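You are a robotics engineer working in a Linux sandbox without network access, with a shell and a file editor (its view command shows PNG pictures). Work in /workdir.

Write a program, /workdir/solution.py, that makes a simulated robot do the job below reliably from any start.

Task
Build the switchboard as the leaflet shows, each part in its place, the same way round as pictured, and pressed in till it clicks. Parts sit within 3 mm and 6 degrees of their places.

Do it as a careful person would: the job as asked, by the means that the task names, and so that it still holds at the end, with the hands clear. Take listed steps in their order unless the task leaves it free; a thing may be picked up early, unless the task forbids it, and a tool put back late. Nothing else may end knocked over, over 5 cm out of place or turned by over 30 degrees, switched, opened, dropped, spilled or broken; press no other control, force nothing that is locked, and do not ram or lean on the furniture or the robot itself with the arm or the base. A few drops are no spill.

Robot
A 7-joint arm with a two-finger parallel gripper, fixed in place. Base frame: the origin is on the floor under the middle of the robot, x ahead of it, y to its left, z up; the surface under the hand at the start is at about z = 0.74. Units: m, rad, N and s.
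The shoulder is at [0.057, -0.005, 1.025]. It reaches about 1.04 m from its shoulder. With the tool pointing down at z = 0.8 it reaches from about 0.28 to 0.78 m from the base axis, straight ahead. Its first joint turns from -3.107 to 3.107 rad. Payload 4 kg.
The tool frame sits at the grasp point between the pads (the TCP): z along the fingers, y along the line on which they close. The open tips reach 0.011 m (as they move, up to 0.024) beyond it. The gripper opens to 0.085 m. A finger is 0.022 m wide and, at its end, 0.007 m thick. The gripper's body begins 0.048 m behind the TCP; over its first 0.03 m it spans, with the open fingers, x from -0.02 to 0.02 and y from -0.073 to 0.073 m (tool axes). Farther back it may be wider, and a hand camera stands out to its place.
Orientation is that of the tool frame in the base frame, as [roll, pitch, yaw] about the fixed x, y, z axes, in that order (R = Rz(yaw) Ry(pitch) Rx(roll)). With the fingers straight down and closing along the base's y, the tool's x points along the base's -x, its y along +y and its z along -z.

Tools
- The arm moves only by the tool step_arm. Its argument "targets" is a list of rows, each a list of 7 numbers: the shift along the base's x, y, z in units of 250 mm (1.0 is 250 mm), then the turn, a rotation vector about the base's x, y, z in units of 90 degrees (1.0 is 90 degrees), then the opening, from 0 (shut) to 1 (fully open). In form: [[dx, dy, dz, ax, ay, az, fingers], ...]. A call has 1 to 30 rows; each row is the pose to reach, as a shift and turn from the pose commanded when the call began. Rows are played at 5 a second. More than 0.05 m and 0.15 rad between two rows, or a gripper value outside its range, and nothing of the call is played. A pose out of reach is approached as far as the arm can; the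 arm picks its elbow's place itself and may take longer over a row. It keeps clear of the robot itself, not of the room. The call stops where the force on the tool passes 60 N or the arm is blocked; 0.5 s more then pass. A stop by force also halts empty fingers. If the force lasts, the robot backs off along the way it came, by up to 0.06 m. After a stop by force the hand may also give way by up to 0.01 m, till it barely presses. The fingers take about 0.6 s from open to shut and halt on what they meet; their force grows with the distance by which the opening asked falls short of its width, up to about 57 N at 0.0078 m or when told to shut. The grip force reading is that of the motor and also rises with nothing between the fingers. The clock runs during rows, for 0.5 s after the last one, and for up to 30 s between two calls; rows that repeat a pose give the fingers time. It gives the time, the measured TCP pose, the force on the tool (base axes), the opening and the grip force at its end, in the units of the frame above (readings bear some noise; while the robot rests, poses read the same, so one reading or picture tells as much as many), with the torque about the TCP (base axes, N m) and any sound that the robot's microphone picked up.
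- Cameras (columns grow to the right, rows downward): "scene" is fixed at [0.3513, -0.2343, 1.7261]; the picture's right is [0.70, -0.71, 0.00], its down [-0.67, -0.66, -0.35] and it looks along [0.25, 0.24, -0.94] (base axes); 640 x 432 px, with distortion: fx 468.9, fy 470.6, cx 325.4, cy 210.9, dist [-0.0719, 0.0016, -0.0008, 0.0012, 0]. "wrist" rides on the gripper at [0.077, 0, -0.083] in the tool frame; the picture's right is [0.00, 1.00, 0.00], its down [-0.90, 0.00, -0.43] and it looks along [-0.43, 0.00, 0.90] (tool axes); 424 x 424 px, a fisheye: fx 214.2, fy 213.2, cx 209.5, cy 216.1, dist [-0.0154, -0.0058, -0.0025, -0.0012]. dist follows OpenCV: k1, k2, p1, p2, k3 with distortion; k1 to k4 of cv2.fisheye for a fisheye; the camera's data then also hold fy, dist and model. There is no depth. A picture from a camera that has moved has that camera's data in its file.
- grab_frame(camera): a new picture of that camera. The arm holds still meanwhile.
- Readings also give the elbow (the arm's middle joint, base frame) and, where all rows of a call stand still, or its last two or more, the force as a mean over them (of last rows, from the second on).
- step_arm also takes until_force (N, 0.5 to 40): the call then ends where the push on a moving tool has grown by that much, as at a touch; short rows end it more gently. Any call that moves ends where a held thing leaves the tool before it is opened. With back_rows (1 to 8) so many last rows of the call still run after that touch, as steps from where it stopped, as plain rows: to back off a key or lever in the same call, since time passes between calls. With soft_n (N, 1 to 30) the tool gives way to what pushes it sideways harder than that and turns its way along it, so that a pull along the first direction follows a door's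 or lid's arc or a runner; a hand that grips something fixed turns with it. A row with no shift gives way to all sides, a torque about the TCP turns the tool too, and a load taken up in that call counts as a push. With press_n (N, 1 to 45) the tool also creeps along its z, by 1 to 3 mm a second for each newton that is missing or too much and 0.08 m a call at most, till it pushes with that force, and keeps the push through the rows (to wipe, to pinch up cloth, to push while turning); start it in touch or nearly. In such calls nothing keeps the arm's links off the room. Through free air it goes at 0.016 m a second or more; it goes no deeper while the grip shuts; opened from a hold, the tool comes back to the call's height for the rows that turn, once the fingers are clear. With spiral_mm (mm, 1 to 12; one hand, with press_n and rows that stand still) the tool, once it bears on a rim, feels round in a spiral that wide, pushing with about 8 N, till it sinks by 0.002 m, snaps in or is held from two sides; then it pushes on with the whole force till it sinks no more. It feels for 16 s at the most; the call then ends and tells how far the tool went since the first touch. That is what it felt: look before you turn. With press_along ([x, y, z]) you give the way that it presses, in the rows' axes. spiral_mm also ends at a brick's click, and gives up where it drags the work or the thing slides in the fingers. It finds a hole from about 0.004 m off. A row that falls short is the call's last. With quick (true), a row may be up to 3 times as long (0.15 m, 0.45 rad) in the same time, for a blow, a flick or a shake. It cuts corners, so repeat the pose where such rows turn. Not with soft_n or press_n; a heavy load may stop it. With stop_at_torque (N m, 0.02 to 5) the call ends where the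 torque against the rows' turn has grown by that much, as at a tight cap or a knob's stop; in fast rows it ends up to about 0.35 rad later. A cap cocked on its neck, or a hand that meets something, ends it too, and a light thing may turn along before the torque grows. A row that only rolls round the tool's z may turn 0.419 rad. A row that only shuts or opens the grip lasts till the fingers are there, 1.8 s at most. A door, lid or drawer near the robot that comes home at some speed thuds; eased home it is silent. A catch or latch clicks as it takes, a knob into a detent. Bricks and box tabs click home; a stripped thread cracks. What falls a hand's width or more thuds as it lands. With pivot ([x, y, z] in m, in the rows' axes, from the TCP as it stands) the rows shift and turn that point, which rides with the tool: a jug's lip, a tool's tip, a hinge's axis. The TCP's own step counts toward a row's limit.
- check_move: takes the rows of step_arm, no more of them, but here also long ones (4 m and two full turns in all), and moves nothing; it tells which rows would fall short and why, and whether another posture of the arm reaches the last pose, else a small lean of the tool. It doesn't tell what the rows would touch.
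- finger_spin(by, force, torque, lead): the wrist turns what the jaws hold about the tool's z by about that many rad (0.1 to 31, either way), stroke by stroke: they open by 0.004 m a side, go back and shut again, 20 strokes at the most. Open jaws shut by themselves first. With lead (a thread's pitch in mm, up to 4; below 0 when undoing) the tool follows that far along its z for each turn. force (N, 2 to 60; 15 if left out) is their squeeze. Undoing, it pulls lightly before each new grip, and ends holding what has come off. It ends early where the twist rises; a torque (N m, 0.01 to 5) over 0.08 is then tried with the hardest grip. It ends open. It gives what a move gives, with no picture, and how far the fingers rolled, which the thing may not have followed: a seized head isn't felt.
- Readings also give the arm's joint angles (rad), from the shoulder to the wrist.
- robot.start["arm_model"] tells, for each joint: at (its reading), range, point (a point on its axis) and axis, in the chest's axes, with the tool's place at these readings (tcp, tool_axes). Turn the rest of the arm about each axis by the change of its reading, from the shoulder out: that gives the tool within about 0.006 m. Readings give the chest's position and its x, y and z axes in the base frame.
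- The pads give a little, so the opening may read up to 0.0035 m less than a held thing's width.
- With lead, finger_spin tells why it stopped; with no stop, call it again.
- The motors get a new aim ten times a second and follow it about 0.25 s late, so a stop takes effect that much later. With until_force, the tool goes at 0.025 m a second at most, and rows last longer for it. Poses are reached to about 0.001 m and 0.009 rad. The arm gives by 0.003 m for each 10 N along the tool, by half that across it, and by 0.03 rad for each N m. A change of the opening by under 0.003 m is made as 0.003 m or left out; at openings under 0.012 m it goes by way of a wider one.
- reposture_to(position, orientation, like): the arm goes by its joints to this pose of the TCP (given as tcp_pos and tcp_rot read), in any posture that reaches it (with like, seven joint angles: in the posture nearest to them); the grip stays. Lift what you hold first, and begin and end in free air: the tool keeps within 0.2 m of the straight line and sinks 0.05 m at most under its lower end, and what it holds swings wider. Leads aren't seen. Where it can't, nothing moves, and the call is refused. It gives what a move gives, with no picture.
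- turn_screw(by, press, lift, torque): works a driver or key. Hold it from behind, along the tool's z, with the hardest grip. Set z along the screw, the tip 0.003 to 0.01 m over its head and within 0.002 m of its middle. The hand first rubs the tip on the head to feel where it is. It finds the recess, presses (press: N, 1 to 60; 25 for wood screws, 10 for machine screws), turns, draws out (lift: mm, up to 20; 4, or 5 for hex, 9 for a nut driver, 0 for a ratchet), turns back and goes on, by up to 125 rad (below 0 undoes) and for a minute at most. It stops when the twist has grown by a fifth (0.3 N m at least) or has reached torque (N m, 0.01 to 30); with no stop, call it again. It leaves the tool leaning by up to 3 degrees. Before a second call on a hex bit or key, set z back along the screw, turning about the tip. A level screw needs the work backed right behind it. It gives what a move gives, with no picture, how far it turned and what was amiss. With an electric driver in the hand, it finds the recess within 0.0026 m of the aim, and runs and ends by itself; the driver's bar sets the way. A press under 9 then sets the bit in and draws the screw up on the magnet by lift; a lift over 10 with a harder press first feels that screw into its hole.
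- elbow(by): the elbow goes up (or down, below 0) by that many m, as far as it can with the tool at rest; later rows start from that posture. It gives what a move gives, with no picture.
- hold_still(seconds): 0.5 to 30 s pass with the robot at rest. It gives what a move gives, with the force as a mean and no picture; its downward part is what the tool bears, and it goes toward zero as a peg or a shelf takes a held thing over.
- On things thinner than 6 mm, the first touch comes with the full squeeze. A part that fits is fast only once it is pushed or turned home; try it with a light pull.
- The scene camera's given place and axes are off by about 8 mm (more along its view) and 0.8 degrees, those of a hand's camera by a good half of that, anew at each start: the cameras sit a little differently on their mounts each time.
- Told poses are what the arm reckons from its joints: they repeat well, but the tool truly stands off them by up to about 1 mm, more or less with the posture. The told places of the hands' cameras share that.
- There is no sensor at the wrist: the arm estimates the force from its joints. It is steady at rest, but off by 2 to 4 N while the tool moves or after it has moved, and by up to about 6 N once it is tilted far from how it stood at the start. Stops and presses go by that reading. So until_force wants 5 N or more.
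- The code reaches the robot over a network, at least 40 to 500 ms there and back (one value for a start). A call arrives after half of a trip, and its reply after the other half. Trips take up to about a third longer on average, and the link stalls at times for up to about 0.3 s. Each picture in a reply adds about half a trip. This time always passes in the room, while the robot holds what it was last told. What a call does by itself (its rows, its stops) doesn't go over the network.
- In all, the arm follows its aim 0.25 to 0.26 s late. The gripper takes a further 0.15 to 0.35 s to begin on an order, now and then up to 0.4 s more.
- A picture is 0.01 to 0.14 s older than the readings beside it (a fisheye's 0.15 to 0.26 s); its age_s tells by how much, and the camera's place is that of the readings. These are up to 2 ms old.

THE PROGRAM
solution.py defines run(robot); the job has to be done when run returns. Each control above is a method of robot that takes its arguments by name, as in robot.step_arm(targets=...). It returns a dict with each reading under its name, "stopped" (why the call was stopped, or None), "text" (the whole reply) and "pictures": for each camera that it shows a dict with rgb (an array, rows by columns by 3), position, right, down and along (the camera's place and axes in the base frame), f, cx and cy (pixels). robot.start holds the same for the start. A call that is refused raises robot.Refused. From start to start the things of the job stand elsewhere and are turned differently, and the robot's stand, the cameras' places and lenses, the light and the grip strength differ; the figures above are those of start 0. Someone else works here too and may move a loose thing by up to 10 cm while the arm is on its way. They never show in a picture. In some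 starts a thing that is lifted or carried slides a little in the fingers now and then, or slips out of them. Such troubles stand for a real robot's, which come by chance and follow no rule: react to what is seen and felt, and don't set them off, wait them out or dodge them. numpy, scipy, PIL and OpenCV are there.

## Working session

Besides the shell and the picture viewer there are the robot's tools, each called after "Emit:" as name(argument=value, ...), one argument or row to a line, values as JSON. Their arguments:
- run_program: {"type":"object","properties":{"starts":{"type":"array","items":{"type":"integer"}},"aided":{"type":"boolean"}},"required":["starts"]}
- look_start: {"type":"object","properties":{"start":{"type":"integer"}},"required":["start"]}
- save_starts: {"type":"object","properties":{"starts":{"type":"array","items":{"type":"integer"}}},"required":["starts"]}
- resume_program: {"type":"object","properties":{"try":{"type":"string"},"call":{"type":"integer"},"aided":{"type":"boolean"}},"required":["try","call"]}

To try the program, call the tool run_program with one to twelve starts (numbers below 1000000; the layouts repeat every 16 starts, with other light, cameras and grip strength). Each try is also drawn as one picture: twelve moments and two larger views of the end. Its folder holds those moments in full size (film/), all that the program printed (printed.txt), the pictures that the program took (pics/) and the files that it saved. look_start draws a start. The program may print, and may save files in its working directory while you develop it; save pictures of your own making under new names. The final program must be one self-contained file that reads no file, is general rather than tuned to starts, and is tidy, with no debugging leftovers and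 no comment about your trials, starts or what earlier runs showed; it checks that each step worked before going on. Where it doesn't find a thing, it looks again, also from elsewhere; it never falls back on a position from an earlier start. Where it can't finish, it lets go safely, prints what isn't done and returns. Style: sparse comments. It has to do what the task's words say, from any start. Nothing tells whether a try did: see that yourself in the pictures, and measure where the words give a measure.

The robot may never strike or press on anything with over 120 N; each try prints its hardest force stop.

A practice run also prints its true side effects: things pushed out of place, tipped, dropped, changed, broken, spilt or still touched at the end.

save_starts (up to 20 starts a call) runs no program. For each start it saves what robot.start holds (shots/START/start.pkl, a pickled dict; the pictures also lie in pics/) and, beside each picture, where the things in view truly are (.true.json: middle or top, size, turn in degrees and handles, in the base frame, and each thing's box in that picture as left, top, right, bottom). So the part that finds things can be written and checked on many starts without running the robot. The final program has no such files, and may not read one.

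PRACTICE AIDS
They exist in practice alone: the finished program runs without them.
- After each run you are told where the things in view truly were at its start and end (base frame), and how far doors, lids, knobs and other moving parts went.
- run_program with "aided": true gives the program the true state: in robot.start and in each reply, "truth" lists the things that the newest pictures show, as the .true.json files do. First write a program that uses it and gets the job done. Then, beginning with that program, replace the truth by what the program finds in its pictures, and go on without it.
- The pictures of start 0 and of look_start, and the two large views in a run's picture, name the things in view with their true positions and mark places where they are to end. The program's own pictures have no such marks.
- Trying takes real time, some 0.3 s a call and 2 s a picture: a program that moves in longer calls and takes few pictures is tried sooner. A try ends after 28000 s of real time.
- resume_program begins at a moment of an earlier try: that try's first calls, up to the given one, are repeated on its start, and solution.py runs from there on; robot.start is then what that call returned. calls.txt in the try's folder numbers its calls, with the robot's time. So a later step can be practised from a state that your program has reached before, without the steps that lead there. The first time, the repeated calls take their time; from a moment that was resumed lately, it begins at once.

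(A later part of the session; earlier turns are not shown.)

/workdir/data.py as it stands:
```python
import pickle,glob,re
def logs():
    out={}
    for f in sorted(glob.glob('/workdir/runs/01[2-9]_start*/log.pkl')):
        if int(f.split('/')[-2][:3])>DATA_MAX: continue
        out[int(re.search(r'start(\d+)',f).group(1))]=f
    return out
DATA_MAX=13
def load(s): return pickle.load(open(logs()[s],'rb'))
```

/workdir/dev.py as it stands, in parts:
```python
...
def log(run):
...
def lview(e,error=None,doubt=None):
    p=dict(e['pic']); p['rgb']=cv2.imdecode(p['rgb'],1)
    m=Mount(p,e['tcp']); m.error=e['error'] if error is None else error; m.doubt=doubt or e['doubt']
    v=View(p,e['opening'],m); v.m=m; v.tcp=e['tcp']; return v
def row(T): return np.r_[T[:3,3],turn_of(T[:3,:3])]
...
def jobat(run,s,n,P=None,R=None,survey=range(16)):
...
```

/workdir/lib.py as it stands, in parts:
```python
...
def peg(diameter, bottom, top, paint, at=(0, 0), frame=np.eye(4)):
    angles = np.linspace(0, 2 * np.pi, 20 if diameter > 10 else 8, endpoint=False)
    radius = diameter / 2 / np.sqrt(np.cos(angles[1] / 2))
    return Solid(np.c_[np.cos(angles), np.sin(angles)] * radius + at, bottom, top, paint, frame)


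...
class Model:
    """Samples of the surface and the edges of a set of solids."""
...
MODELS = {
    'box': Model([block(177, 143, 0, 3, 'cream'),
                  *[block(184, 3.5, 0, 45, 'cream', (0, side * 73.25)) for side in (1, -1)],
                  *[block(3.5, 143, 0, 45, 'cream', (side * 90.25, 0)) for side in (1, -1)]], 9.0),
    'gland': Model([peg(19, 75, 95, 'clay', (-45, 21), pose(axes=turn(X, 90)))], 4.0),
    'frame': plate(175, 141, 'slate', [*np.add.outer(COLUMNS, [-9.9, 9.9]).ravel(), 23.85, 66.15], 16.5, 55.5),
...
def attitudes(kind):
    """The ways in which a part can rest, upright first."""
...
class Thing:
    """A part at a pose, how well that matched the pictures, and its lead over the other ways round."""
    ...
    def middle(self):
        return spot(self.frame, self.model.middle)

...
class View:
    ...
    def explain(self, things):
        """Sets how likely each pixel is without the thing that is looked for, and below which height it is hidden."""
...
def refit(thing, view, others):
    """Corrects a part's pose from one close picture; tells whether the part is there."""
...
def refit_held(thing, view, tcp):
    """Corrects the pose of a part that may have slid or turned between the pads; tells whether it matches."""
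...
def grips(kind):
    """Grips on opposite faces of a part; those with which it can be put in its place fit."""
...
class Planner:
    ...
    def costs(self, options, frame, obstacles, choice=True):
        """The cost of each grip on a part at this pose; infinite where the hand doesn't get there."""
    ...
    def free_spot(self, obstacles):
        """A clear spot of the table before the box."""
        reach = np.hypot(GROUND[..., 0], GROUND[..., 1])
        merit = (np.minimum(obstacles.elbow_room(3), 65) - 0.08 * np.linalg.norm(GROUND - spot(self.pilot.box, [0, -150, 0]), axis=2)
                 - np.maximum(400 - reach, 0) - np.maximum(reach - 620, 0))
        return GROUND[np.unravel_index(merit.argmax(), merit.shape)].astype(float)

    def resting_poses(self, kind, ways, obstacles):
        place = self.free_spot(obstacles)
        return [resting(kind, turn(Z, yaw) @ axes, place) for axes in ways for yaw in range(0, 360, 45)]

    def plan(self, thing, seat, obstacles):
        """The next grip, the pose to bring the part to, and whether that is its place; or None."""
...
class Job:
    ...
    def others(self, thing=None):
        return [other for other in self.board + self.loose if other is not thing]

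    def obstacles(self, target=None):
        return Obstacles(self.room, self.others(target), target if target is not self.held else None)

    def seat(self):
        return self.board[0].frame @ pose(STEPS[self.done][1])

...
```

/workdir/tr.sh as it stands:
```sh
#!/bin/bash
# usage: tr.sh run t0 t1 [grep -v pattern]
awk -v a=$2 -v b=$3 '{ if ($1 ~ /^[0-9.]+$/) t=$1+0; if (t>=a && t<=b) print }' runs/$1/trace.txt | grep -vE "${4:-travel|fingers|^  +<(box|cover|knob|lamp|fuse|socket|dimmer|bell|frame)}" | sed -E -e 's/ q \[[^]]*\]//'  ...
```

View /workdir/v/a.png

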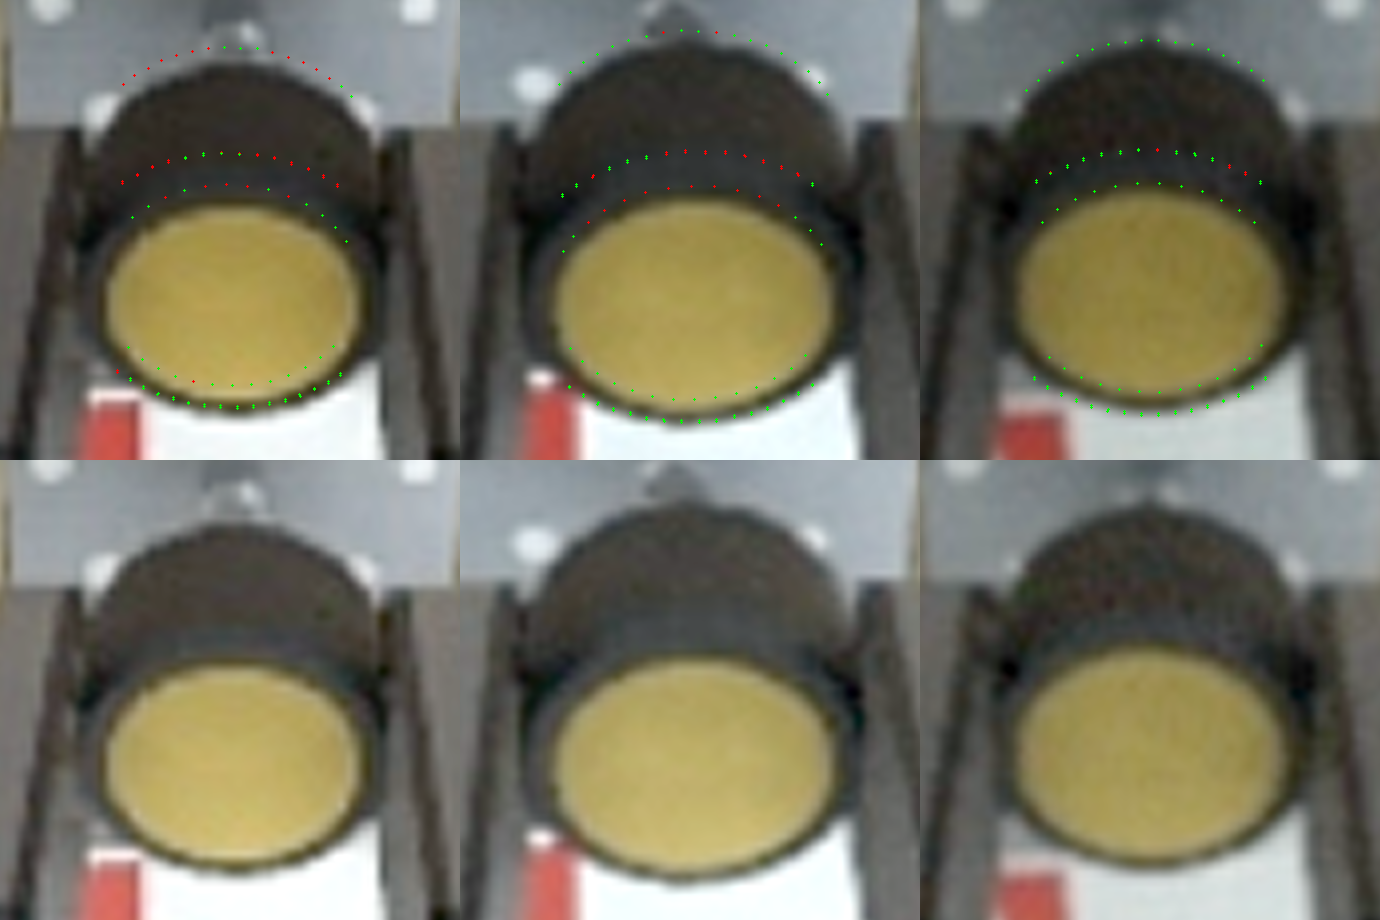

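```bash
cd /workdir; sed -n 60,236p src/d_vision.py; cat t_refit.py
```

```text
        self.explain([])

    def shows(self, paint):
        return self.likeness[PAINT[paint]].max(0)

    def explain(self, things):
        """Sets how likely each pixel is without the thing that is looked for, and below which height it is hidden."""
        faces = []
        for thing in things:
            model = thing.model
            outlines, normals = apply(thing.frame, model.outlines), model.face_normals @ thing.frame[:3, :3].T
            points = apply(self.back, outlines)
            front = (((self.frame[:3, 3] - outlines[:, 0]) * normals).sum(1) > 0) & (points[..., 2].max(1) > 0)
            faces += zip(outlines[front, :, 2], (2 * model.face_paints + (normals[:, 2] < 0.5))[front].tolist(),
                         np.round(self.pixels(points[front])).astype(np.int32))
        labels, self.covered = np.zeros(self.seen.shape, np.uint8), np.zeros(self.seen.shape, np.float32)
        for heights, label, outline in sorted(faces, key=lambda face: face[0].mean()):
            cv2.fillPoly(labels, [outline], label)
            cv2.fillPoly(self.covered, [outline], heights.min() - 4)
        self.usual = np.maximum(np.maximum(self.shows('wood'), self.shows('birch') - 12), self.shows('any') - 8)
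        for label in {face[1] for face in faces}:
            area = cv2.dilate(np.uint8(labels == label), disc(2)) > 0
            np.maximum(self.usual, self.likeness[label // 2, label % 2], out=self.usual, where=area)

    def project(self, x, y, z):
        """Columns and rows at which points of the camera's frame appear, and one over their distances."""
        nearness = 1 / np.sqrt(x * x + y * y + z * z)
        cosine = z * nearness
        scale = self.stretch[0] * cosine
        for factor in self.stretch[1:-1]:
            scale += factor
            scale *= cosine
        scale = (scale + self.stretch[-1]) * nearness
        return x * scale * self.focal[0] + self.centre[0], y * scale * self.focal[1] + self.centre[1], nearness

    def pixels(self, points):
        return np.stack(self.project(*np.moveaxis(points, -1, 0))[:2], -1)

    def cells(self, points):
        columns, rows, _ = self.project(*np.moveaxis(points, -1, 0))
        return self.cell(rows, 1), self.cell(columns, 0)

    def cell(self, coordinates, axis):
        return np.clip(coordinates + 0.5, 0, float(self.size[axis] - 1)).astype(np.int32)

    def evidence(self, model, placed):
        """How well the model explains its pixels at each of these poses, and how many they are."""
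        placed = placed.astype(np.float32)
        eyes = -np.einsum('hab,ha->hb', placed[:, :3, :3], placed[:, :3, 3])
        areas = np.maximum(eyes @ model.normals.T - model.depths, 0) * model.exposed[((eyes - model.middle) @ DIRECTIONS.T).argmax(1)]
        used = np.nonzero(areas.any(0))[0]
        points = model.points[used].T
        columns, rows, nearness = self.project(*(placed[:, k, :3] @ points + placed[:, k, 3:] for k in range(3)))
        cells = self.cell(rows, 1) * int(self.size[0]) + self.cell(columns, 0)
        upward = self.frame[2].astype(np.float32) @ placed
        visible = self.seen.take(cells) & (upward[:, :3] @ points + upward[:, 3:] > self.covered.take(cells))
        weights = areas[:, used] * visible * nearness * nearness * nearness * self.focal[0] ** 2
        shaded = upward[:, :3] @ model.normals[used].T < 0.5
        odds = self.likeness.take((2 * model.paints[used] + shaded) * self.seen.size + cells) - self.usual.take(cells).astype(np.float32)
        return np.einsum('hn,hn->h', weights, np.clip(odds, -24, 24)) / 24, weights.sum(1)

    def match(self, model, placed, reach, others=()):
        """Pairs the model's visible edge points with the picture's edges near them."""
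        eye = inverse(placed)[:3, 3]
        points, along, first, second = model.edges.swapaxes(0, 1)
        front = [((eye - points) * normal).sum(1) > 0 for normal in (first, second)]
        keep = (front[0] ^ front[1]) | (front[0] & ((first * second).sum(1) < 0.5))
        keep &= self.seen[self.cells(apply(placed, points))]
        points, along = points[keep], along[keep]
        keep = ~model.hides(points, eye)
        for model_in_way, placed_in_way in others:
            within = inverse(placed_in_way)
            keep &= ~model_in_way.hides(apply(within @ placed, points), within[:3, 3])
        points, along = points[keep], along[keep]
        if not len(points):
            return points, np.zeros((0, 2)), np.zeros((0, 2)), np.zeros(0)
        pixels = self.pixels(apply(placed, points))
        along = self.pixels(apply(placed, points + 0.3 * along)) - pixels
        along /= np.linalg.norm(along, axis=1, keepdims=True) + 1e-9
        across = along[:, ::-1] * [1, -1]
        steps = np.arange(-reach - 1.5, reach + 1.6, 0.25)
        image = np.sqrt(self.rgb.astype(np.float32) + 4)
        probes = (pixels[:, None] + across[:, None] * steps[:, None]).astype(np.float32)
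        profile = sum(cv2.remap(image, probes + np.float32(k * along[:, None]), None, cv2.INTER_CUBIC) for k in (-1.3, 0, 1.3))
        slope = np.linalg.norm(ndimage.gaussian_filter1d(profile, 2.2, axis=1, order=1), axis=2) * 4 / 3
        before, middle, after = slope[:, :-2], slope[:, 1:-1], slope[:, 2:]
        offsets = steps[1:-1] + 0.125 * (before - after) / np.minimum(before - 2 * middle + after, -1e-6)
        merit = ((middle > before) & (middle >= after) & (np.abs(steps[1:-1]) <= reach)) \
            * np.minimum(middle, 1.2) * np.exp(-(steps[1:-1] / reach) ** 2)
        best = np.arange(len(points)), merit.argmax(1)
        weights = np.clip((middle[best] - 0.2) / 0.6, 0, 1) * (merit[best] > 0)
        return points, pixels + across * (offsets[best] * (weights > 0))[:, None], across, weights


def climb(score, start, steps, rounds=5):
    """Pattern search from several starting rows at once."""
    rows = np.array(start, float)
    moves = np.diag(steps)[np.nonzero(steps)[0]]
    moves = np.vstack([moves, -moves])
    best, scale = score(rows), np.ones(len(rows))
    for _ in range(10 * rounds):
        busy = np.nonzero(scale > 0.5 ** rounds)[0]
        if not len(busy):
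            break
        trials = rows[busy, None] + moves * scale[busy, None, None]
        values = score(trials.reshape(-1, rows.shape[1])).reshape(len(busy), -1)
        gains = np.maximum(values - best[busy, None], 0)
        joint = rows[busy] + (gains / (gains.max(1, keepdims=True) + 1e-9)) @ moves * scale[busy, None]
        trials, values = np.concatenate([trials, joint[:, None]], 1), np.c_[values, score(joint)]
        better = values.max(1) > best[busy]
        rows[busy[better]] = trials[np.arange(len(busy)), values.argmax(1)][better]
        best[busy[better]] = values.max(1)[better]
        scale[busy[~better]] /= 2
    return rows, best


def fit_edges(things, views, about, spread, reaches, others=()):
    """Moves things as one body about a frame till their edges meet those in the pictures.

    The spread is that of six motions of the body and, if given, of six of the camera. Returns both
    motions and the share of the edges that were met.
    """
    spread = np.r_[spread, np.zeros(12 - len(spread))]
    free = np.nonzero(spread)[0]
    stiffness = np.diag(1 / spread[free] ** 2)

    def motions(row):
        body, camera = twists(row.reshape(2, 6))
        return about @ body @ inverse(about), camera

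    def placing(row):
        body, camera = motions(row)
        return [[inverse(camera) @ view.back @ body @ thing.frame for thing in things] for view in views]

    def misses(row):
        return np.concatenate([((view.pixels(apply(placed, points)) - found) * across).sum(1)
                               for (view, points, found, across, _), placed in zip(pairs, chain(*placing(row)))])

    row = np.zeros(12)
    for reach in reaches:
        pairs = []
        for view, poses in zip(views, placing(row)):
            bodies = [(thing.model, placed) for thing, placed in zip(things, poses)]
            fixed = [(other.model, view.back @ other.frame) for other in others]
            pairs += [(view, *view.match(*body, reach, bodies[:i] + bodies[i + 1:] + fixed)) for i, body in enumerate(bodies)]
        weights = np.concatenate([pair[4] for pair in pairs])
        miss = misses(row)
        slope = np.array([misses(row + 0.01 * unit) - miss for unit in np.eye(12)[free]]).T / 0.01
        change = np.zeros(len(free))
        for _ in range(6):
            trust = weights / (1 + ((miss + slope @ change) / max(0.4, reach / 4)) ** 2)
            change = -np.linalg.solve(slope.T * trust @ slope + stiffness, slope.T * trust @ miss + stiffness @ row[free])
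        row[free] += change
    return *motions(row), (weights * (np.abs(miss + slope @ change) < 0.8)).sum() / max(len(weights), 20)


def evidence(model, views, frames):
    """The summed evidence of the views for each pose, and its mean per pixel."""
    total, area = np.sum([view.evidence(model, view.back @ frames) for view in views], 0)
    return total, total / np.maximum(area, 50)


def settle(model, views, frames, steps, rounds=4, axes=None):
    """Shifts and turns each pose about the model's middle to where the evidence is greatest."""
    middles = np.array([pose(spot(frame, model.middle), axes) for frame in frames])
    local = inverse(middles) @ frames

    def poses(rows):
        index = rows[:, 6].astype(int)
        return middles[index] @ twists(rows[:, :6]) @ local[index]

    def score(rows):
        return evidence(model, views, poses(rows))[0] - 1e6 * (np.linalg.norm(rows[:, :3], axis=1) > 3.5 * steps[0])

    rows, best = climb(score, np.c_[np.zeros((len(frames), 6)), np.arange(len(frames))], [*steps, 0], rounds)
    return poses(rows), best

from dev import *
import sys
for run in sys.argv[1:]:
    P,R=log(run); out=[]
    for r in R:
        if r['tag']!='refit': continue
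        e=P[r['n']]; v=lview(e); t=Thing(r['kind'],r['before'],0.1); O=[Thing(*o) for o in r['others']]; v.explain(O); t0=time.time()
        ok=refit(t,v,[o for o in O if np.linalg.norm(o.middle-t.middle)<150])
        U=[u for u in e['truth'] or [] if KIND.get(u['name'])==t.kind]
        if not U: out.append(f'[{r["n"]} none {t.match:.2f}]'); continue
        u=min(U,key=lambda u:np.linalg.norm(np.array(u['centre'])*1e3-t.middle)); d=np.linalg.norm(np.array(u['centre'])*1e3-t.middle); tilt=np.degrees(np.arccos(min(t.frame[2,2],1)))
        out.append(f'{t.match*100:.0f}' if ok and d<3 and abs(tilt-u['tilt'])<3 else f'[{r["n"]} {t.kind} m{t.match:.2f} d{d:.1f} tilt {tilt:.0f}/{u["tilt"]} {time.time()-t0:.1f}s]')
    print(run,' '.join(out))
```

```bash
cd /workdir; cat > t_k5.py <<'E'
from dev import *
import glob,itertools,lib
S=[]
for run in sorted(glob.glob('runs/01[89]_*')):
    run=run[5:]; P,R=log(run); first=True
    for r in R:
        if r['kind']!='knob': continue
        e=P[r['n']]; U=[u for u in e['truth'] or [] if u['name']=='dimmer knob']
        if not U or U[0]['tilt']>3: continue
        if r['tag']=='refit_held':
            if not first: continue
            first=False
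        v=lview(e); v.explain([Thing(*o) for o in r['others']]); S.append((r['tag'],v,r['before'],np.array(U[0]['centre'])*1e3))
print(len(S))
for h,D,d in [(14.8,24,19),(14,24,19),(14,24,19.4),(14,24,20),(13.6,24,19.4),(14.3,24,19.4),(14,23.6,19.2)]:
    MODELS['knob']=Model([peg(D,0,h-0.2,'black'),peg(D,h-0.2,h,'rim'),peg(d,h,15,'brass')],3.0)
    E={'refit':[],'refit_held':[]}
    for tag,v,f,c in S:
        t=Thing('knob',f)
        if tag=='refit': refit(t,v,[])
        else: refit_held(t,v,v.tcp)
        E[tag].append(np.r_[v.tcp[:3,:3].T@(c-t.middle),t.match])
    print(h,D,d,*[f'{k} {np.median(x,0)} sd {np.std(x,0)}' for k,x in E.items()])
E
python t_k5.py
```

```text
50
14.8 24 19 refit [ 0.38 -0.27  0.5   0.77] sd [0.78 0.69 0.47 0.09] refit_held [ 2.6  -0.17 -2.51  0.75] sd [0.48 0.43 0.61 0.03]
14 24 19 refit [ 0.83 -0.23  0.5   0.78] sd [0.75 0.71 0.47 0.08] refit_held [ 1.96 -0.22 -1.41  0.72] sd [0.53 0.4  0.87 0.02]
14 24 19.4 refit [ 0.89 -0.24  0.5   0.77] sd [0.79 0.73 0.49 0.09] refit_held [ 2.56 -0.19 -2.    0.7 ] sd [0.7  0.41 1.14 0.03]
14 24 20 refit [ 0.87 -0.25  0.5   0.71] sd [0.84 0.75 0.49 0.08] refit_held [ 2.75 -0.16 -2.2   0.61] sd [1.27 0.44 1.55 0.06]
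13.6 24 19.4 refit [ 0.9  -0.2   0.5   0.77] sd [0.8  0.72 0.49 0.09] refit_held [ 1.75 -0.21 -1.04  0.63] sd [0.57 0.4  1.06 0.03]
14.3 24 19.4 refit [ 0.85 -0.26  0.5   0.78] sd [0.84 0.74 0.51 0.08] refit_held [ 3.07 -0.23 -2.79  0.72] sd [1.09 0.42 1.02 0.04]
14 23.6 19.2 refit [ 0.7  -0.21  0.5   0.78] sd [0.75 0.69 0.41 0.08] refit_held [ 1.92 -0.19 -0.92  0.69] sd [0.86 0.4  0.84 0.03]
```

```bash
cd /workdir; ./tr.sh 019_start42 1050 1500 | grep -E "choose|refit|drag|!!|##" | cut -c1-210 | head -60
```

```text
1058.1 refit -> False <switch [888.7, -197.7, 766.9] up[-0.15, -0.85, 0.51] yaw -89 m 0.00> pic 126 TRUE d [11.3, -10.3, -15.9] yaw 170 tilt 85 lead 0.15 
1058.1 drag !! Lost the switch is no longer there
1103 choose switch [609.4,189.3,765.1 y-90] -> <switch [898.3, -207, 750.6] up[-1, 0, 0.07] yaw -9 m 0.86> <grip y w0 o0 c0.0> [794.4,-254.3,749.3 y-9 l-10,0] False 
1103 drag <switch [898.3, -207, 750.6] up[-1, 0, 0.07] yaw -9 m 0.86> <grip y w0 o0 c0.0> [794.4,-254.3,749.3 y-9 l-10,0]
1128 refit -> True <switch [898.5, -206.8, 750.6] up[-1, 0, 0.07] yaw -9 m 0.71> pic 142 TRUE d [1.5, -1.2, 0.4] yaw 170 tilt 85 lead 0.02 
1137.3 choose switch [609.4,189.3,765.1 y-90] -> <switch [811.9, -256.8, 750.6] up[-1, 0, 0.07] yaw -9 m 0.71> <grip y w44.3 o58.3 c0.0> [417.1,186.8,749.3 y81 l-10,0] False 
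1142.8 refit -> True <switch [812.5, -254.7, 750.6] up[-1, 0, 0.07] yaw -11 m 0.75> pic 143 TRUE d [1.5, -1.3, 0.4] yaw 170 tilt 85 lead 0.02 
1146.4 refit -> True <switch [812.9, -254.6, 750.6] up[-1, 0, 0.07] yaw -10 m 0.65> pic 144 TRUE d [1.1, -1.4, 0.4] yaw 170 tilt 85 lead 0.02 
1169.1 choose switch [609.4,189.3,765.1 y-90] -> <switch [420, 204, 750.6] up[-1, 0, 0.07] yaw 81 m 0.65> <grip y w44.3 o58.3 c0.0> [409.9,218.2,749.3 y-54 l-10,0] False 
1174.5 refit -> True <switch [419.7, 204.4, 750.6] up[-1, 0, 0.07] yaw 81 m 0.72> pic 145 TRUE d [1.3, 0.6, 0.4] yaw -99 tilt 85 lead 0.02 
1178.2 refit -> True <switch [420.5, 204.4, 750.6] up[-1, 0, 0.07] yaw 81 m 0.67> pic 146 TRUE d [0.5, 0.6, 0.4] yaw -99 tilt 85 lead 0.02 
1193.4 choose switch [609.4,189.3,765.1 y-90] -> <switch [420, 204, 750.6] up[-1, 0, 0.07] yaw -54 m 0.67> <grip y w44.3 o58.3 c0.0> [409.9,218.2,749.3 y-54 l-10,0] False 
1203.4 refit -> True <switch [420.1, 203.7, 750.6] up[-1, 0, 0.07] yaw -55 m 0.80> pic 147 TRUE d [0.9, 0.3, 0.4] yaw 126 tilt 85 lead 0.02 
1207.1 refit -> True <switch [420.5, 203.1, 750.6] up[-1, 0, 0.07] yaw -54 m 0.75> pic 148 TRUE d [0.5, 0.9, 0.4] yaw 126 tilt 85 lead 0.02 
1218.6 choose switch [609.4,189.3,765.1 y-90] -> <switch [420, 204, 750.6] up[-1, 0, 0.07] yaw -54 m 0.75> <grip y w44.3 o58.3 c0.0> [409.9,218.2,749.3 y-54 l-10,0] False 
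1223 refit -> True <switch [420.4, 203.6, 750.6] up[-1, 0, 0.07] yaw -54 m 0.85> pic 149 TRUE d [0.6, 0.4, 0.4] yaw 126 tilt 85 lead 0.02 
1226.7 refit -> True <switch [420.7, 203.4, 750.6] up[-1, 0, 0.07] yaw -54 m 0.73> pic 150 TRUE d [0.3, 0.6, 0.4] yaw 126 tilt 85 lead 0.02 
1237.9 choose switch [609.4,189.3,765.1 y-90] -> <switch [420, 204, 750.6] up[-1, 0, 0.07] yaw -54 m 0.73> <grip y w44.3 o58.3 c0.0> [409.9,218.2,749.3 y-54 l-10,0] False 
1243.2 refit -> True <switch [420.4, 204.5, 750.6] up[-1, 0, 0.07] yaw -55 m 0.86> pic 151 TRUE d [0.6, 0.5, 0.4] yaw 125 tilt 85 lead 0.02 
1246.8 refit -> True <switch [420.8, 204.2, 750.6] up[-1, 0, 0.07] yaw -55 m 0.72> pic 152 TRUE d [0.2, 0.8, 0.4] yaw 125 tilt 85 lead 0.02 
1257.8 choose switch [609.4,189.3,765.1 y-90] -> <switch [420, 204, 750.6] up[-1, 0, 0.07] yaw -54 m 0.72> <grip y w44.3 o58.3 c0.0> [409.9,218.2,749.3 y-54 l-10,0] False 
1263 refit -> True <switch [420, 203.5, 750.6] up[-1, 0, 0.07] yaw -54 m 0.84> pic 153 TRUE d [1, 0.5, 0.4] yaw 126 tilt 85 lead 0.02 
1266.7 refit -> True <switch [420.2, 203.9, 750.6] up[-1, 0, 0.07] yaw -54 m 0.77> pic 154 TRUE d [0.8, 0.1, 0.4] yaw 126 tilt 85 lead 0.02 
1278.1 choose switch [609.4,189.3,765.1 y-90] -> <switch [420, 204, 750.6] up[-1, 0, 0.07] yaw -54 m 0.77> <grip y w44.3 o58.3 c0.0> [409.9,218.2,749.3 y-54 l-10,0] False 
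1283.5 refit -> True <switch [420.7, 204.1, 750.6] up[-1, 0, 0.07] yaw -55 m 0.84> pic 155 TRUE d [0.3, -0.1, 0.4] yaw 126 tilt 85 lead 0.02 
1287.2 refit -> True <switch [421.4, 203.2, 750.6] up[-1, 0, 0.07] yaw -54 m 0.72> pic 156 TRUE d [-0.4, 0.8, 0.4] yaw 126 tilt 85 lead 0.02 
1298.7 choose switch [609.4,189.3,765.1 y-90] -> <switch [420, 204, 750.6] up[-1, 0, 0.07] yaw -54 m 0.72> <grip y w44.3 o58.3 c0.0> [409.9,218.2,749.3 y-54 l-10,0] False 
1304.8 refit -> True <switch [420.4, 203.5, 750.6] up[-1, 0, 0.07] yaw -54 m 0.84> pic 157 TRUE d [0.6, 0.5, 0.4] yaw 126 tilt 85 lead 0.02 
1308.5 refit -> True <switch [420.7, 203.5, 750.6] up[-1, 0, 0.07] yaw -54 m 0.72> pic 158 TRUE d [0.3, 0.5, 0.4] yaw 126 tilt 85 lead 0.02 
1319.8 choose switch [609.4,189.3,765.1 y-90] -> <switch [420, 204, 750.6] up[-1, 0, 0.07] yaw -54 m 0.72> <grip y w44.3 o58.3 c0.0> [409.9,218.2,749.3 y-54 l-10,0] False 
1324.8 refit -> True <switch [419.8, 204.3, 750.6] up[-1, 0, 0.07] yaw -55 m 0.84> pic 159 TRUE d [1.2, -0.3, 0.4] yaw 125 tilt 85 lead 0.02 
1328.5 refit -> True <switch [420.5, 203.3, 750.6] up[-1, 0, 0.07] yaw -54 m 0.70> pic 160 TRUE d [0.5, 0.7, 0.4] yaw 125 tilt 85 lead 0.02 
1339.6 choose switch [609.4,189.3,765.1 y-90] -> <switch [420, 204, 750.6] up[-1, 0, 0.07] yaw -54 m 0.70> <grip y w44.3 o58.3 c0.0> [409.9,218.2,749.3 y-54 l-10,0] False 
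1344.9 refit -> True <switch [420.3, 203.8, 750.6] up[-1, 0, 0.07] yaw -53 m 0.85> pic 161 TRUE d [0.7, 0.2, 0.4] yaw 127 tilt 85 lead 0.02 
1348.6 refit -> True <switch [420.2, 203.9, 750.6] up[-1, 0, 0.07] yaw -54 m 0.73> pic 162 TRUE d [0.8, 0.1, 0.4] yaw 127 tilt 85 lead 0.02 
1360 choose switch [609.4,189.3,765.1 y-90] -> <switch [420, 204, 750.6] up[-1, 0, 0.07] yaw -54 m 0.73> <grip y w44.3 o58.3 c0.0> [409.9,218.2,749.3 y-54 l-10,0] False 
1365.5 refit -> True <switch [419.7, 204.3, 750.6] up[-1, 0, 0.07] yaw -54 m 0.86> pic 163 TRUE d [1.3, -0.3, 0.4] yaw 126 tilt 85 lead 0.02 
1369.2 refit -> True <switch [420.5, 204.1, 750.6] up[-1, 0, 0.07] yaw -55 m 0.72> pic 164 TRUE d [0.5, -0.1, 0.4] yaw 126 tilt 85 lead 0.02 
1380.8 choose switch [609.4,189.3,765.1 y-90] -> <switch [420, 204, 750.6] up[-1, 0, 0.07] yaw -54 m 0.72> <grip y w44.3 o58.3 c0.0> [409.9,218.2,749.3 y-54 l-10,0] False 
1386 refit -> True <switch [420.2, 203.5, 750.6] up[-1, 0, 0.07] yaw -55 m 0.85> pic 165 TRUE d [0.8, 0.5, 0.4] yaw 126 tilt 85 lead 0.02 
1389.7 refit -> True <switch [420.3, 203.3, 750.6] up[-1, 0, 0.07] yaw -55 m 0.73> pic 166 TRUE d [0.7, 0.7, 0.4] yaw 126 tilt 85 lead 0.02 
1400.9 choose switch [609.4,189.3,765.1 y-90] -> <switch [420, 204, 750.6] up[-1, 0, 0.07] yaw -54 m 0.73> <grip y w44.3 o58.3 c0.0> [409.9,218.2,749.3 y-54 l-10,0] False 
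1406.2 refit -> True <switch [420, 204.8, 750.6] up[-1, 0, 0.07] yaw -54 m 0.84> pic 167 TRUE d [1, 0.2, 0.4] yaw 126 tilt 85 lead 0.02 
1409.9 refit -> True <switch [420.2, 204.1, 750.6] up[-1, 0, 0.07] yaw -54 m 0.72> pic 168 TRUE d [0.8, 0.9, 0.4] yaw 126 tilt 85 lead 0.02 
1421.5 choose switch [609.4,189.3,765.1 y-90] -> <switch [420, 204, 750.6] up[-1, 0, 0.07] yaw -54 m 0.72> <grip y w44.3 o58.3 c0.0> [409.9,218.2,749.3 y-54 l-10,0] False 
1426 refit -> True <switch [419.8, 204.5, 750.6] up[-1, 0, 0.07] yaw -55 m 0.82> pic 169 TRUE d [1.2, 0.5, 0.4] yaw 126 tilt 85 lead 0.02 
1429.7 refit -> True <switch [420.5, 203.7, 750.6] up[-1, 0, 0.07] yaw -54 m 0.69> pic 170 TRUE d [0.5, 1.3, 0.4] yaw 126 tilt 85 lead 0.02 
1441.1 choose switch [609.4,189.3,765.1 y-90] -> <switch [420, 204, 750.6] up[-1, 0, 0.07] yaw -54 m 0.69> <grip y w44.3 o58.3 c0.0> [409.9,218.2,749.3 y-54 l-10,0] False 
1446.7 refit -> True <switch [420.3, 204.2, 750.6] up[-1, 0, 0.07] yaw -54 m 0.82> pic 171 TRUE d [0.7, -0.2, 0.4] yaw 126 tilt 85 lead 0.02 
1450.4 refit -> True <switch [420.9, 203.6, 750.6] up[-1, 0, 0.07] yaw -54 m 0.73> pic 172 TRUE d [0.1, 0.4, 0.4] yaw 126 tilt 85 lead 0.02 
1461.9 choose switch [609.4,189.3,765.1 y-90] -> <switch [420, 204, 750.6] up[-1, 0, 0.07] yaw -54 m 0.73> <grip y w44.3 o58.3 c0.0> [409.9,218.2,749.3 y-54 l-10,0] False 
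1467.1 refit -> True <switch [420.3, 203.8, 750.6] up[-1, 0, 0.07] yaw -54 m 0.86> pic 173 TRUE d [0.7, 0.2, 0.4] yaw 126 tilt 85 lead 0.02 
1470.8 refit -> True <switch [420.5, 203.5, 750.6] up[-1, 0, 0.07] yaw -54 m 0.74> pic 174 TRUE d [0.5, 0.5, 0.4] yaw 126 tilt 85 lead 0.02 
```

```bash
cd /workdir; ./tr.sh 019_start23 1602 1830 "travel|^  +<(box|cover|switch|lamp|fuse|socket|dimmer|bell|frame)" | cut -c1-200 | head -60
```

```text
1602 ## heard: snap
1602 push 30 tcp [575,100.4,816.8 y90] F [-1, 1, 30] w 0 clicks 1 
1603.5 choose knob [610.5,55.7,797.9 y-90] -> <knob [742.3, -402.3, 747.5] yaw -50 m 0.61> <grip y w24 o38 c1.0> [420,102,740 y135] False 
1603.5 pick <knob [742.3, -402.3, 747.5] yaw -50 m 0.61> <grip y w24 o38 c1.0>
1607.5 fingers 38 tcp [569.9,99.7,851.5 y90 l2,1] F [2, -1, 2] w 38 clicks 0 
1616.6 refit -> True <knob [743.1, -402.8, 747.5] yaw -50 m 0.71> pic 144 TRUE d [-1.1, 0.8, -0.5] yaw -117 tilt 0 lead 0.00 
1621.1 feel [738.1,-396.7,769.8 y-50 l-0,-20] -> False tcp [738.2,-396.4,770 y-50 l0,-20] F [2, -1, 2] w 38 clicks 0 
1621.1 refit -> True <knob [743.6, -403.1, 747.5] yaw -51 m 0.69> pic 145 TRUE d [-1.6, 1.1, -0.5] yaw -117 tilt 0 lead 0.00 
1623.2 fingers 0 tcp [738.1,-396.4,770 y-50 l0,-20] F [2, -1, 2] w 24 clicks 0 
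1625 ## stopped stopped in row 4: the held thing left the tool; the commanded pose is now the measured one
1625 pick !! Trouble the part left the fingers
1625 put_down 
1627.1 fingers 7 tcp [732.8,-389.8,839 y-50 l0,-20] F [2, 2, 4] w 8 clicks 0 
1627.1 search 
1637 fingers 85 tcp [639.5,-316.9,934.8 y-174 l-0,10] F [0, 1, 2] w 84.8 clicks 0 
1688.4 take_stock 
 <knob [724, -234.4, 752.1] up[-1, 0, 0] yaw 160 m 0.64> TRUE d [0, -0.6, -0.1] yaw 68 tilt 90 
1688.4 choose knob [610.5,55.7,797.9 y-90] -> <knob [724, -234.4, 752.1] up[-1, 0, 0] yaw 160 m 0.64> <grip y w24 o38 c0.2> [416.8,110.8,752.1 y-65 l-10,0] False 
1688.4 pick <knob [724, -234.4, 752.1] up[-1, 0, 0] yaw 160 m 0.64> <grip y w24 o38 c0.2>
1701 fingers 38 tcp [521,165,935.8 y-50 l0,-20] F [1, 0, 2] w 38 clicks 0 
1708.6 refit -> True <knob [723.1, -235.3, 752.1] up[-1, 0, 0] yaw 161 m 0.79> pic 161 TRUE d [0.9, 0.3, -0.1] yaw 68 tilt 90 lead 0.00 
1713.1 feel [719.4,-234,771.9 y161 l0,10] -> False tcp [719,-233.7,771.9 y161 l0,10] F [0, 0, 3] w 38 clicks 0 
1713.1 refit -> True <knob [723, -234.7, 752.1] up[-1, 0, 0] yaw 156 m 0.76> pic 162 TRUE d [1, -0.3, -0.1] yaw 68 tilt 90 lead 0.00 
1715.4 fingers 0 tcp [719.1,-233.8,772 y161 l0,10] F [0, 0, 3] w 23.6 clicks 0 
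1717 lay [416.8,110.8,752.1 y-65 l-10,0] 38.0
1727.7 feel [421.8,100.1,771 y-65 l0,10] -> False tcp [421.4,99.7,772.2 y-65 l-0,10] F [1, -1, 6] w 23.6 clicks 0 
1729.6 fingers 38 tcp [421.3,99.8,772.2 y-65 l0,10] F [2, 0, 2] w 38.4 clicks 0 
1731.2 choose knob [610.5,55.7,797.9 y-90] -> <knob [420, 104, 752.1] up[-1, 0, 0] yaw -65 m 0.76> <grip y w24 o38 c0.2> [416.8,110.8,752.1 y-65 l-10,0] False 
1731.2 pick <knob [420, 104, 752.1] up[-1, 0, 0] yaw -65 m 0.76> <grip y w24 o38 c0.2>
1741.1 refit -> True <knob [420, 104.3, 752.1] up[-1, 0, 0] yaw -64 m 0.76> pic 163 TRUE d [0, -0.3, -0.1] yaw -156 tilt 90 lead 0.00 
1745.6 feel [421.7,100.7,771.9 y-64 l0,10] -> False tcp [422.1,100.5,771.4 y-64 l-0,10] F [2, 0, 3] w 38.4 clicks 0 
1745.6 refit -> True <knob [419.9, 103.5, 752.1] up[-1, 0, 0] yaw -64 m 0.74> pic 164 TRUE d [0.1, 0.5, -0.1] yaw -156 tilt 90 lead 0.00 
1747.9 fingers 0 tcp [422.3,100.5,771.9 y-64 l0,10] F [2, 0, 3] w 23.6 clicks 0 
1749.5 lay [416.8,110.8,752.1 y-65 l-10,0] 38.0
1755.1 feel [421.9,99.9,770.9 y-65 l0,10] -> False tcp [422.3,100.2,772 y-65 l0,10] F [2, 1, 5] w 23.6 clicks 0 
1756.8 fingers 38 tcp [422.1,100.4,771.2 y-65 l0,10] F [1, 1, 3] w 37.2 clicks 0 
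1758.4 choose knob [610.5,55.7,797.9 y-90] -> <knob [420, 104, 752.1] up[-1, 0, 0] yaw -65 m 0.74> <grip y w24 o38 c0.2> [416.8,110.8,752.1 y-65 l-10,0] False 
1758.4 pick <knob [420, 104, 752.1] up[-1, 0, 0] yaw -65 m 0.74> <grip y w24 o38 c0.2>
1768.1 refit -> True <knob [420.7, 104.5, 752.1] up[-1, 0, 0] yaw -64 m 0.77> pic 165 TRUE d [0.3, 0.5, -0.1] yaw -155 tilt 90 lead 0.00 
1772.6 feel [422.4,100.9,771.9 y-64 l0,10] -> False tcp [422.4,101,771.9 y-64 l-0,10] F [2, 1, 2] w 37.2 clicks 0 
1772.6 refit -> True <knob [420.8, 104, 752.1] up[-1, 0, 0] yaw -67 m 0.78> pic 166 TRUE d [0.2, 1, -0.1] yaw -155 tilt 90 lead 0.00 
1775 fingers 0 tcp [422.3,101,772 y-64 l-0,10] F [2, 1, 2] w 23.6 clicks 0 
1776.7 lay [416.8,110.8,752.1 y-65 l-10,0] 38.0
1781.9 feel [421.6,100.5,771 y-65 l-0,10] -> False tcp [421.6,100.4,771.8 y-65 l-0,10] F [2, 0, 4] w 23.6 clicks 0 
1783.5 fingers 38 tcp [421.6,100.4,770.4 y-65 l-0,10] F [2, 0, 2] w 37.2 clicks 0 
1785.2 choose knob [610.5,55.7,797.9 y-90] -> <knob [420, 104, 752.1] up[-1, 0, 0] yaw -65 m 0.78> <grip y w24 o38 c0.2> [416.8,110.8,752.1 y-65 l-10,0] False 
1785.2 pick <knob [420, 104, 752.1] up[-1, 0, 0] yaw -65 m 0.78> <grip y w24 o38 c0.2>
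1795.9 refit -> True <knob [420.2, 104.1, 752.1] up[-1, 0, 0] yaw -65 m 0.77> pic 167 TRUE d [-0.2, 0.9, -0.1] yaw -155 tilt 90 lead 0.00 
1800.5 feel [421.9,100.5,771.9 y-65 l0,10] -> False tcp [422.1,100.6,772.2 y-65 l0,10] F [1, -2, 1] w 37.2 clicks 0 
1800.5 refit -> True <knob [420.1, 103.7, 752.1] up[-1, 0, 0] yaw -66 m 0.77> pic 168 TRUE d [-0.1, 1.3, -0.1] yaw -155 tilt 90 lead 0.00 
1802.8 fingers 0 tcp [421.9,100.6,772.2 y-65 l0,10] F [1, -2, 1] w 23.6 clicks 0 
1804.4 lay [416.8,110.8,752.1 y-65 l-10,0] 38.0
1810.2 feel [421.6,100.5,771.2 y-65 l0,10] -> False tcp [421.6,100.7,772 y-65 l0,10] F [0, 0, 7] w 23.6 clicks 0 
1812 fingers 38 tcp [421.8,100.6,771.1 y-65 l0,10] F [0, 0, 4] w 37.2 clicks 0 
1813.6 choose knob [610.5,55.7,797.9 y-90] -> <knob [420, 104, 752.1] up[-1, 0, 0] yaw -65 m 0.77> <grip y w24 o38 c0.2> [416.8,110.8,752.1 y-65 l-10,0] False 
1813.6 pick <knob [420, 104, 752.1] up[-1, 0, 0] yaw -65 m 0.77> <grip y w24 o38 c0.2>
1823.9 refit -> True <knob [420.7, 104.6, 752.1] up[-1, 0, 0] yaw -63 m 0.75> pic 169 TRUE d [-0.7, 0.4, -0.1] yaw -155 tilt 90 lead 0.00 
1828.5 feel [422.5,101,771.9 y-63 l-0,10] -> False tcp [422.2,101,772.1 y-63 l-0,10] F [-1, 0, 2] w 37.2 clicks 0 
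1828.5 refit -> True <knob [420.8, 103.8, 752.1] up[-1, 0, 0] yaw -65 m 0.78> pic 170 TRUE d [-0.8, 1.2, -0.1] yaw -155 tilt 90 lead 0.00 
```

```bash
cd /workdir; cat src/g_routes.py; cat src/e_room.py | sed -n 1,30p
```

```text
# ---------------------------------------------------------------- getting about

def clearance(heights, poses, points):
    """How far the points stay over the heights at each pose of the tool."""
    world = apply(np.float32(poses), np.float32(points))
    return (world[..., 2] - heights[map_cells(world)]).min(1)


class Obstacles:
    def __init__(self, room, things, target=None):
        self.room = room
        self.heights = np.maximum(room.heights, surface(things))
        if target is not None:
            under = np.zeros_like(self.heights)
            fill_map(under, apply(target.frame, target.model.vertices), target.top - TABLE + 10)
            self.heights[self.heights < under] = 0
        self.close = cv2.dilate(self.heights, disc(1)) + TABLE
        self.wide = cv2.dilate(self.heights, disc(4)) + TABLE

    def elbow_room(self, height):
        """For each spot: how far it is to anything of this height, or to the table's edge."""
        return cv2.distanceTransform(np.uint8((self.heights < height) & self.room.open), cv2.DIST_L2, 3) * CELL

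    def room_for_hand(self, poses, opening):
        pads, rest = hand_points(round(opening))
        return (clearance(self.close, poses, pads) > 1.5) & (clearance(self.wide, poses, rest) > 4)

    def room_to_pass(self, poses, opening, load):
        """Whether the way is free, with wider margins away from its ends. A tight start has to ease quickly."""
        points = np.vstack([*hand_points(round(opening)), load])
        middle = np.linalg.norm(poses[:, None, :3, 3] - poses[[0, -1], :3, 3], axis=2).min(1) > 30
        for heights, margins in (self.close, 1), (self.wide, np.where(middle, 8, -np.inf)):
            gaps = clearance(heights, poses, points)
            if (gaps < np.minimum(margins, gaps[0] + 6 * np.arange(len(poses)))).any():
                return False
        return True

    def room_for_arm(self, kinematics, joints):
        points = kinematics.forward(joints)[1]
        links = np.concatenate([np.linspace(points[:, a], points[:, b], 7, axis=1) for a, b in ((1, 3), (3, 5))], 1)
        return ((links[..., 2] - self.room.around[map_cells(links)]).min(1) > 55) & (np.hypot(*points[:, 5, :2].T) > 270)


def blend(start, goal, place, share, spin):
    (yaw, lean), last_lean = yaw_and_lean(start), yaw_and_lean(goal)[1]
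    return pose(place, turn(Z, yaw + spin * share) @ turn(lean + (last_lean - lean) * share) @ DOWN)


class Pilot:
    """Finds ways for the hand through free air and takes them."""

    def __init__(self, arm):
        self.arm, self.kinematics = arm, arm.kinematics
        self.box = None

    def stretch(self, poses):
        """How far the wrist is from the shoulder."""
        return np.linalg.norm(poses[..., :3, 3] - WRIST_LENGTH * poses[..., :3, 2] - self.kinematics.points[1], axis=-1)

    def way_up(self, end, level, free):
        """A place at this level that is in reach and has a free way to the pose; or None."""
        rise = level - end[2, 3]
        for inwards, sideways in product((0, 0.25, 0.5, 1), (0, 0.4, -0.4)):
            top = shifted(end, turn(Z, heading(end[:2, 3])) @ [-inwards, sideways, 1] * rise)
            if rise < 1 or self.stretch(top) < max(728, self.stretch(end)) and free(np.array([end, *line(end, top, 18)])):
                return top[:3, 3]
        return None

    def ways(self, start, goal, loaded, free):
        """Lists of corners with their shares of the turn, the cheapest first. A load keeps off the box."""
        first, last = start[:3, 3], goal[:3, 3]
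        lowest = max(first[2], last[2])
        levels = {max(lowest, min(lowest + rise, 1060)) for rise in (0, 25, 50, 75, 100, 140, 200)}
        tops = {level: [self.way_up(end, level, free) for end in (start, goal)] for level in levels}
        detours = [[], [(460, (first[1] + last[1]) / 2)]]
        if loaded:
            near, far = (spot(self.box, [135, y, 0])[:2] for y in (-120, 120))
            detours += [[near], [far], [near, far], [far, near]]
        short = wrap(yaw_and_lean(goal)[0] - yaw_and_lean(start)[0])
        ways = []
        for (level, ends), detour in product(tops.items(), detours):
            if any(end is None for end in ends):
                continue
            places = np.array([first, ends[0], *[(*corner, level) for corner in detour], ends[1], last])
            lengths = np.linalg.norm(np.diff(places, axis=0), axis=1)
            cost = lengths.sum() + level
            if loaded:
                local = apply(inverse(self.box), np.linspace(places[:-1], places[1:], 20).reshape(-1, 3))
                cost += 5 * lengths @ (np.abs(local[:, :2]) < [110, 95]).all(1).reshape(20, -1).mean(0)
            along = np.r_[0, np.cumsum(lengths[1:-1] + 1)]
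            for spin in short, short - np.copysign(360, short):
                ways.append((cost + abs(spin), spin, places, np.r_[0, along / along[-1], 1]))
                for stop in range(1, len(places) - 1):
                    ways.append((cost + 1.5 * abs(spin) + 60, spin, np.insert(places, stop, places[stop], 0),
                                 np.float64(np.arange(len(places) + 1) > stop)))
        return [way[1:] for way in sorted(ways, key=lambda way: way[0])]

    def route(self, start, joints, goal, obstacles, load, then):
        def free(poses):
            return obstacles.room_to_pass(poses, self.arm.width if len(load) else self.arm.opening, load)

        hopeless = {}
        for spin, places, shares in self.ways(start, goal, len(load) > 0, free):
            if hopeless.get(spin, 0) > 12:
                continue
            stops = [blend(start, goal, place, share, spin) for place, share in zip(places, shares)]
            legs = [(a, b, spin * change) for a, b, change in zip(stops, stops[1:], np.diff(shares)) if not np.allclose(a, b)]
            legs = legs or [(start, goal, 0)]
            if free(np.array([start, *chain(*[line(a, b, 18, change) for a, b, change in legs])])):
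                rows = list(chain(*[[*line(a, b, 40, change), b] for a, b, change in legs]))
                postures = self.kinematics.follow(joints, rows + list(then))
                if postures is not None and obstacles.room_for_arm(self.kinematics, postures).all():
                    return rows
                hopeless[spin] = hopeless.get(spin, 0) + 1
        return None

    def travel(self, goal, obstacles, load=np.zeros((0, 3)), then=()):
        """Goes to the goal in a posture from which the arm can go on through the further poses."""
        arm = self.arm
        tidy = len(load) or abs(arm.joints[2]) < 1.0 or gap(arm.aim, goal)[0] < 100
        rows = self.route(arm.aim, arm.joints, goal, obstacles, load, then) if tidy else None
        if rows is None:
            place = 470, np.clip(goal[1, 3] / 2, obstacles.room.right + 330, 200), 1010
            hub = pose(place, tool_axes(np.clip((yaw_and_lean(goal)[0] - heading(goal[:2, 3])) % 360, 50, 310) + heading(place)))
            for swivel in 0.0, 0.5, -0.5, 1.0:
                joints, usable = self.kinematics.solve(hub[None], swivel)
                rows = self.route(hub, joints[0], goal, obstacles, load, then) if usable[0] else None
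                if rows is not None:
                    break
            upright = (pose(place, tool_axes(yaw)) for yaw in (yaw_and_lean(arm.aim)[0], 180))
            lift = rows and next(filter(None, (self.route(arm.aim, arm.joints, top, obstacles, load, ()) for top in upright)), None)
            if not lift:
                raise NoWay('no way there')
            arm.play(lift)
            arm.reposture(hub, joints[0])
        arm.play(rows)
        if gap(goal, arm.tcp)[0] > 1.6 or gap(goal, arm.tcp)[1] > 1:
            arm.move(goal)

    def effort(self, poses, obstacles):
        """How awkward each pose is for the arm; infinite where it is out of reach."""
        efforts = np.full(len(poses), np.inf)
        for swivel in 0.0, 0.5, -0.5:
            todo = np.nonzero(np.isinf(efforts))[0]
            if len(todo):
                joints, usable = self.kinematics.solve(poses[todo], swivel)
                usable &= obstacles.room_for_arm(self.kinematics, joints) & (np.abs(joints[:, [4, 6]]) < 2.85).all(1)
                strain = (4 * abs(swivel) + 6 * np.maximum(0.7 - joints[:, 3], 0) + 6 * np.maximum(0.5 - joints[:, 5], 0)
                          + 3 * np.maximum(np.abs(joints[:, [4, 6]]) - 2.2, 0).sum(1))
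                efforts[todo[usable]] = strain[usable]
        return efforts


# ---------------------------------------------------------------- the room

CELL = 2.0
ORIGIN = np.array([160.0, -600.0])
GROUND = grid(ORIGIN[0] + CELL * np.arange(450), ORIGIN[1] + CELL * np.arange(660), [TABLE])[:, :, 0].astype(np.float32)
CARD_SLOPE = 1.6
TALLEST = 170.0
UNSEEN, STRANGE = -1, 999


def map_cells(points):
    cells = np.clip((points[..., :2] - ORIGIN) / CELL + 0.5, 0, np.array(GROUND.shape[:2]) - 1).astype(np.int32)
    return cells[..., 0], cells[..., 1]


def fill_map(canvas, points, value):
    outline = np.round((points[:, 1::-1] - ORIGIN[::-1]) / CELL * 8).astype(np.int32)
    cv2.fillConvexPoly(canvas, cv2.convexHull(outline), float(value), shift=3)


def shadow(view, things=()):
    """For each spot of the table: the height down to which the ray to it is known to be free."""
    wood = view.shows('wood') > np.maximum(view.shows('birch'), view.shows('any')) - 8
    marks = np.where(view.seen, np.where(cv2.medianBlur(np.uint8(wood), 3), 0, STRANGE), UNSEEN).astype(np.int16)
    marks = marks[view.cells(apply(view.back.astype(np.float32), GROUND))]
    known = np.zeros_like(marks)
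    eye = view.frame[:3, 3]
    for thing in sorted(things, key=lambda thing: thing.top):
```

```bash
cd /workdir; cat > t_loop.py <<'E'
from dev import *
import sys
run,s,n=sys.argv[1],int(sys.argv[2]),int(sys.argv[3]); sv=range(int(sys.argv[4]),int(sys.argv[5])); nb=int(sys.argv[6])
P,R=log(run); job=jobat(run,s,n,P,R,sv); T=job.loose; thing=T[-1]; job.board+=T[:nb]; job.loose=T[nb:]; job.done=nb
print([(t.kind,t.middle.round()) for t in job.others()])
ob=job.obstacles(thing); pl=job.planner; print('spot',pl.free_spot(ob))
O=grips(thing.kind); here=pl.costs(O,thing.frame,ob); print('here',np.isfinite(here).sum(),{(O[i].width) for i in np.nonzero(np.isfinite(here))[0]})
rests=pl.resting_poses(thing.kind,attitudes(thing.kind)[:3],ob)
there=np.array([pl.costs(O,f,ob) for f in rests]); F=np.isfinite(there)
print(F.sum(1)); A=np.array([F[i*8:i*8+8].any(0) for i in range(3)]+[np.isfinite(here)]).astype(int); print(A@A.T)
r=pl.plan(thing,job.seat(),ob); print(r and (r[0].width,row(r[1]),r[2]))
cv2.imwrite('v/a.png',cv2.applyColorMap(np.uint8(np.clip(ob.heights*2.5,0,255))[::-1,::-1],cv2.COLORMAP_VIRIDIS))
E
grep -n "pic 14[0-2]" runs/019_start42/trace.txt | cut -c1-30; python t_loop.py 019_start42 42 150 127 142 4; cp v/a.png v/b.png;  python t_loop.py 019_start23 23 165 146 161 12
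```

```text
499:1128.0  refit <switch [898
[('box', array([573., 201., 763.])), ('frame', array([573., 201., 781.])), ('switch', array([609., 257., 783.])), ('switch', array([609., 234., 783.])), ('switch', array([609., 212., 783.])), ('cover', array([ 544., -222.,  755.])), ('socket', array([698.,  83., 756.])), ('dimmer', array([710., 175., 761.])), ('bell push', array([663., -23., 751.])), ('lamp', array([804., 409., 751.])), ('knob', array([ 782., -206.,  748.])), ('fuse', array([ 726., -270.,  751.])), ('switch', array([421., 203., 751.]))]
spot [420. 204. 740.]
here 116 {34.0, 44.3}
[288 244 232 246 288 244 232 246 126 110  86 132 120  96 110 110 120  96 110 110 126 110  86 132]
[[352   8   8   0]
 [  8 172   0 116]
 [  8   0 172   0]
 [  0 116   0 116]]
(44.3, array([432.33, 191.67, 749.32, -96.5 ,  39.97, 104.03]), False)
[('box', array([574., 101., 763.])), ('frame', array([574., 101., 782.])), ('switch', array([610., 157., 783.])), ('switch', array([610., 134., 783.])), ('switch', array([610., 112., 783.])), ('switch', array([610.,  89., 783.])), ('dimmer', array([610.,  56., 787.])), ('bell push', array([538., 112., 783.])), ('fuse', array([538., 134., 783.])), ('lamp', array([538., 157., 783.])), ('socket', array([538.,  56., 782.])), ('switch', array([538.,  89., 783.])), ('cover', array([574., 101., 790.])), ('knob', array([421., 104., 752.]))]
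spot [420. 104. 740.]
here 102 {24.0, 15.0}
[216 208 216 208 216 208 216 208 120 100 120 100 120 100 120 100 144 140 144 140 144 140 144 140]
[[240   0   0   0]
 [  0 152   0 102]
 [  0   0 144   0]
 [  0 102   0 102]]
(24.0, array([416.69, 110.73, 752.07,  49.66,  79.71, -49.66]), False)
```

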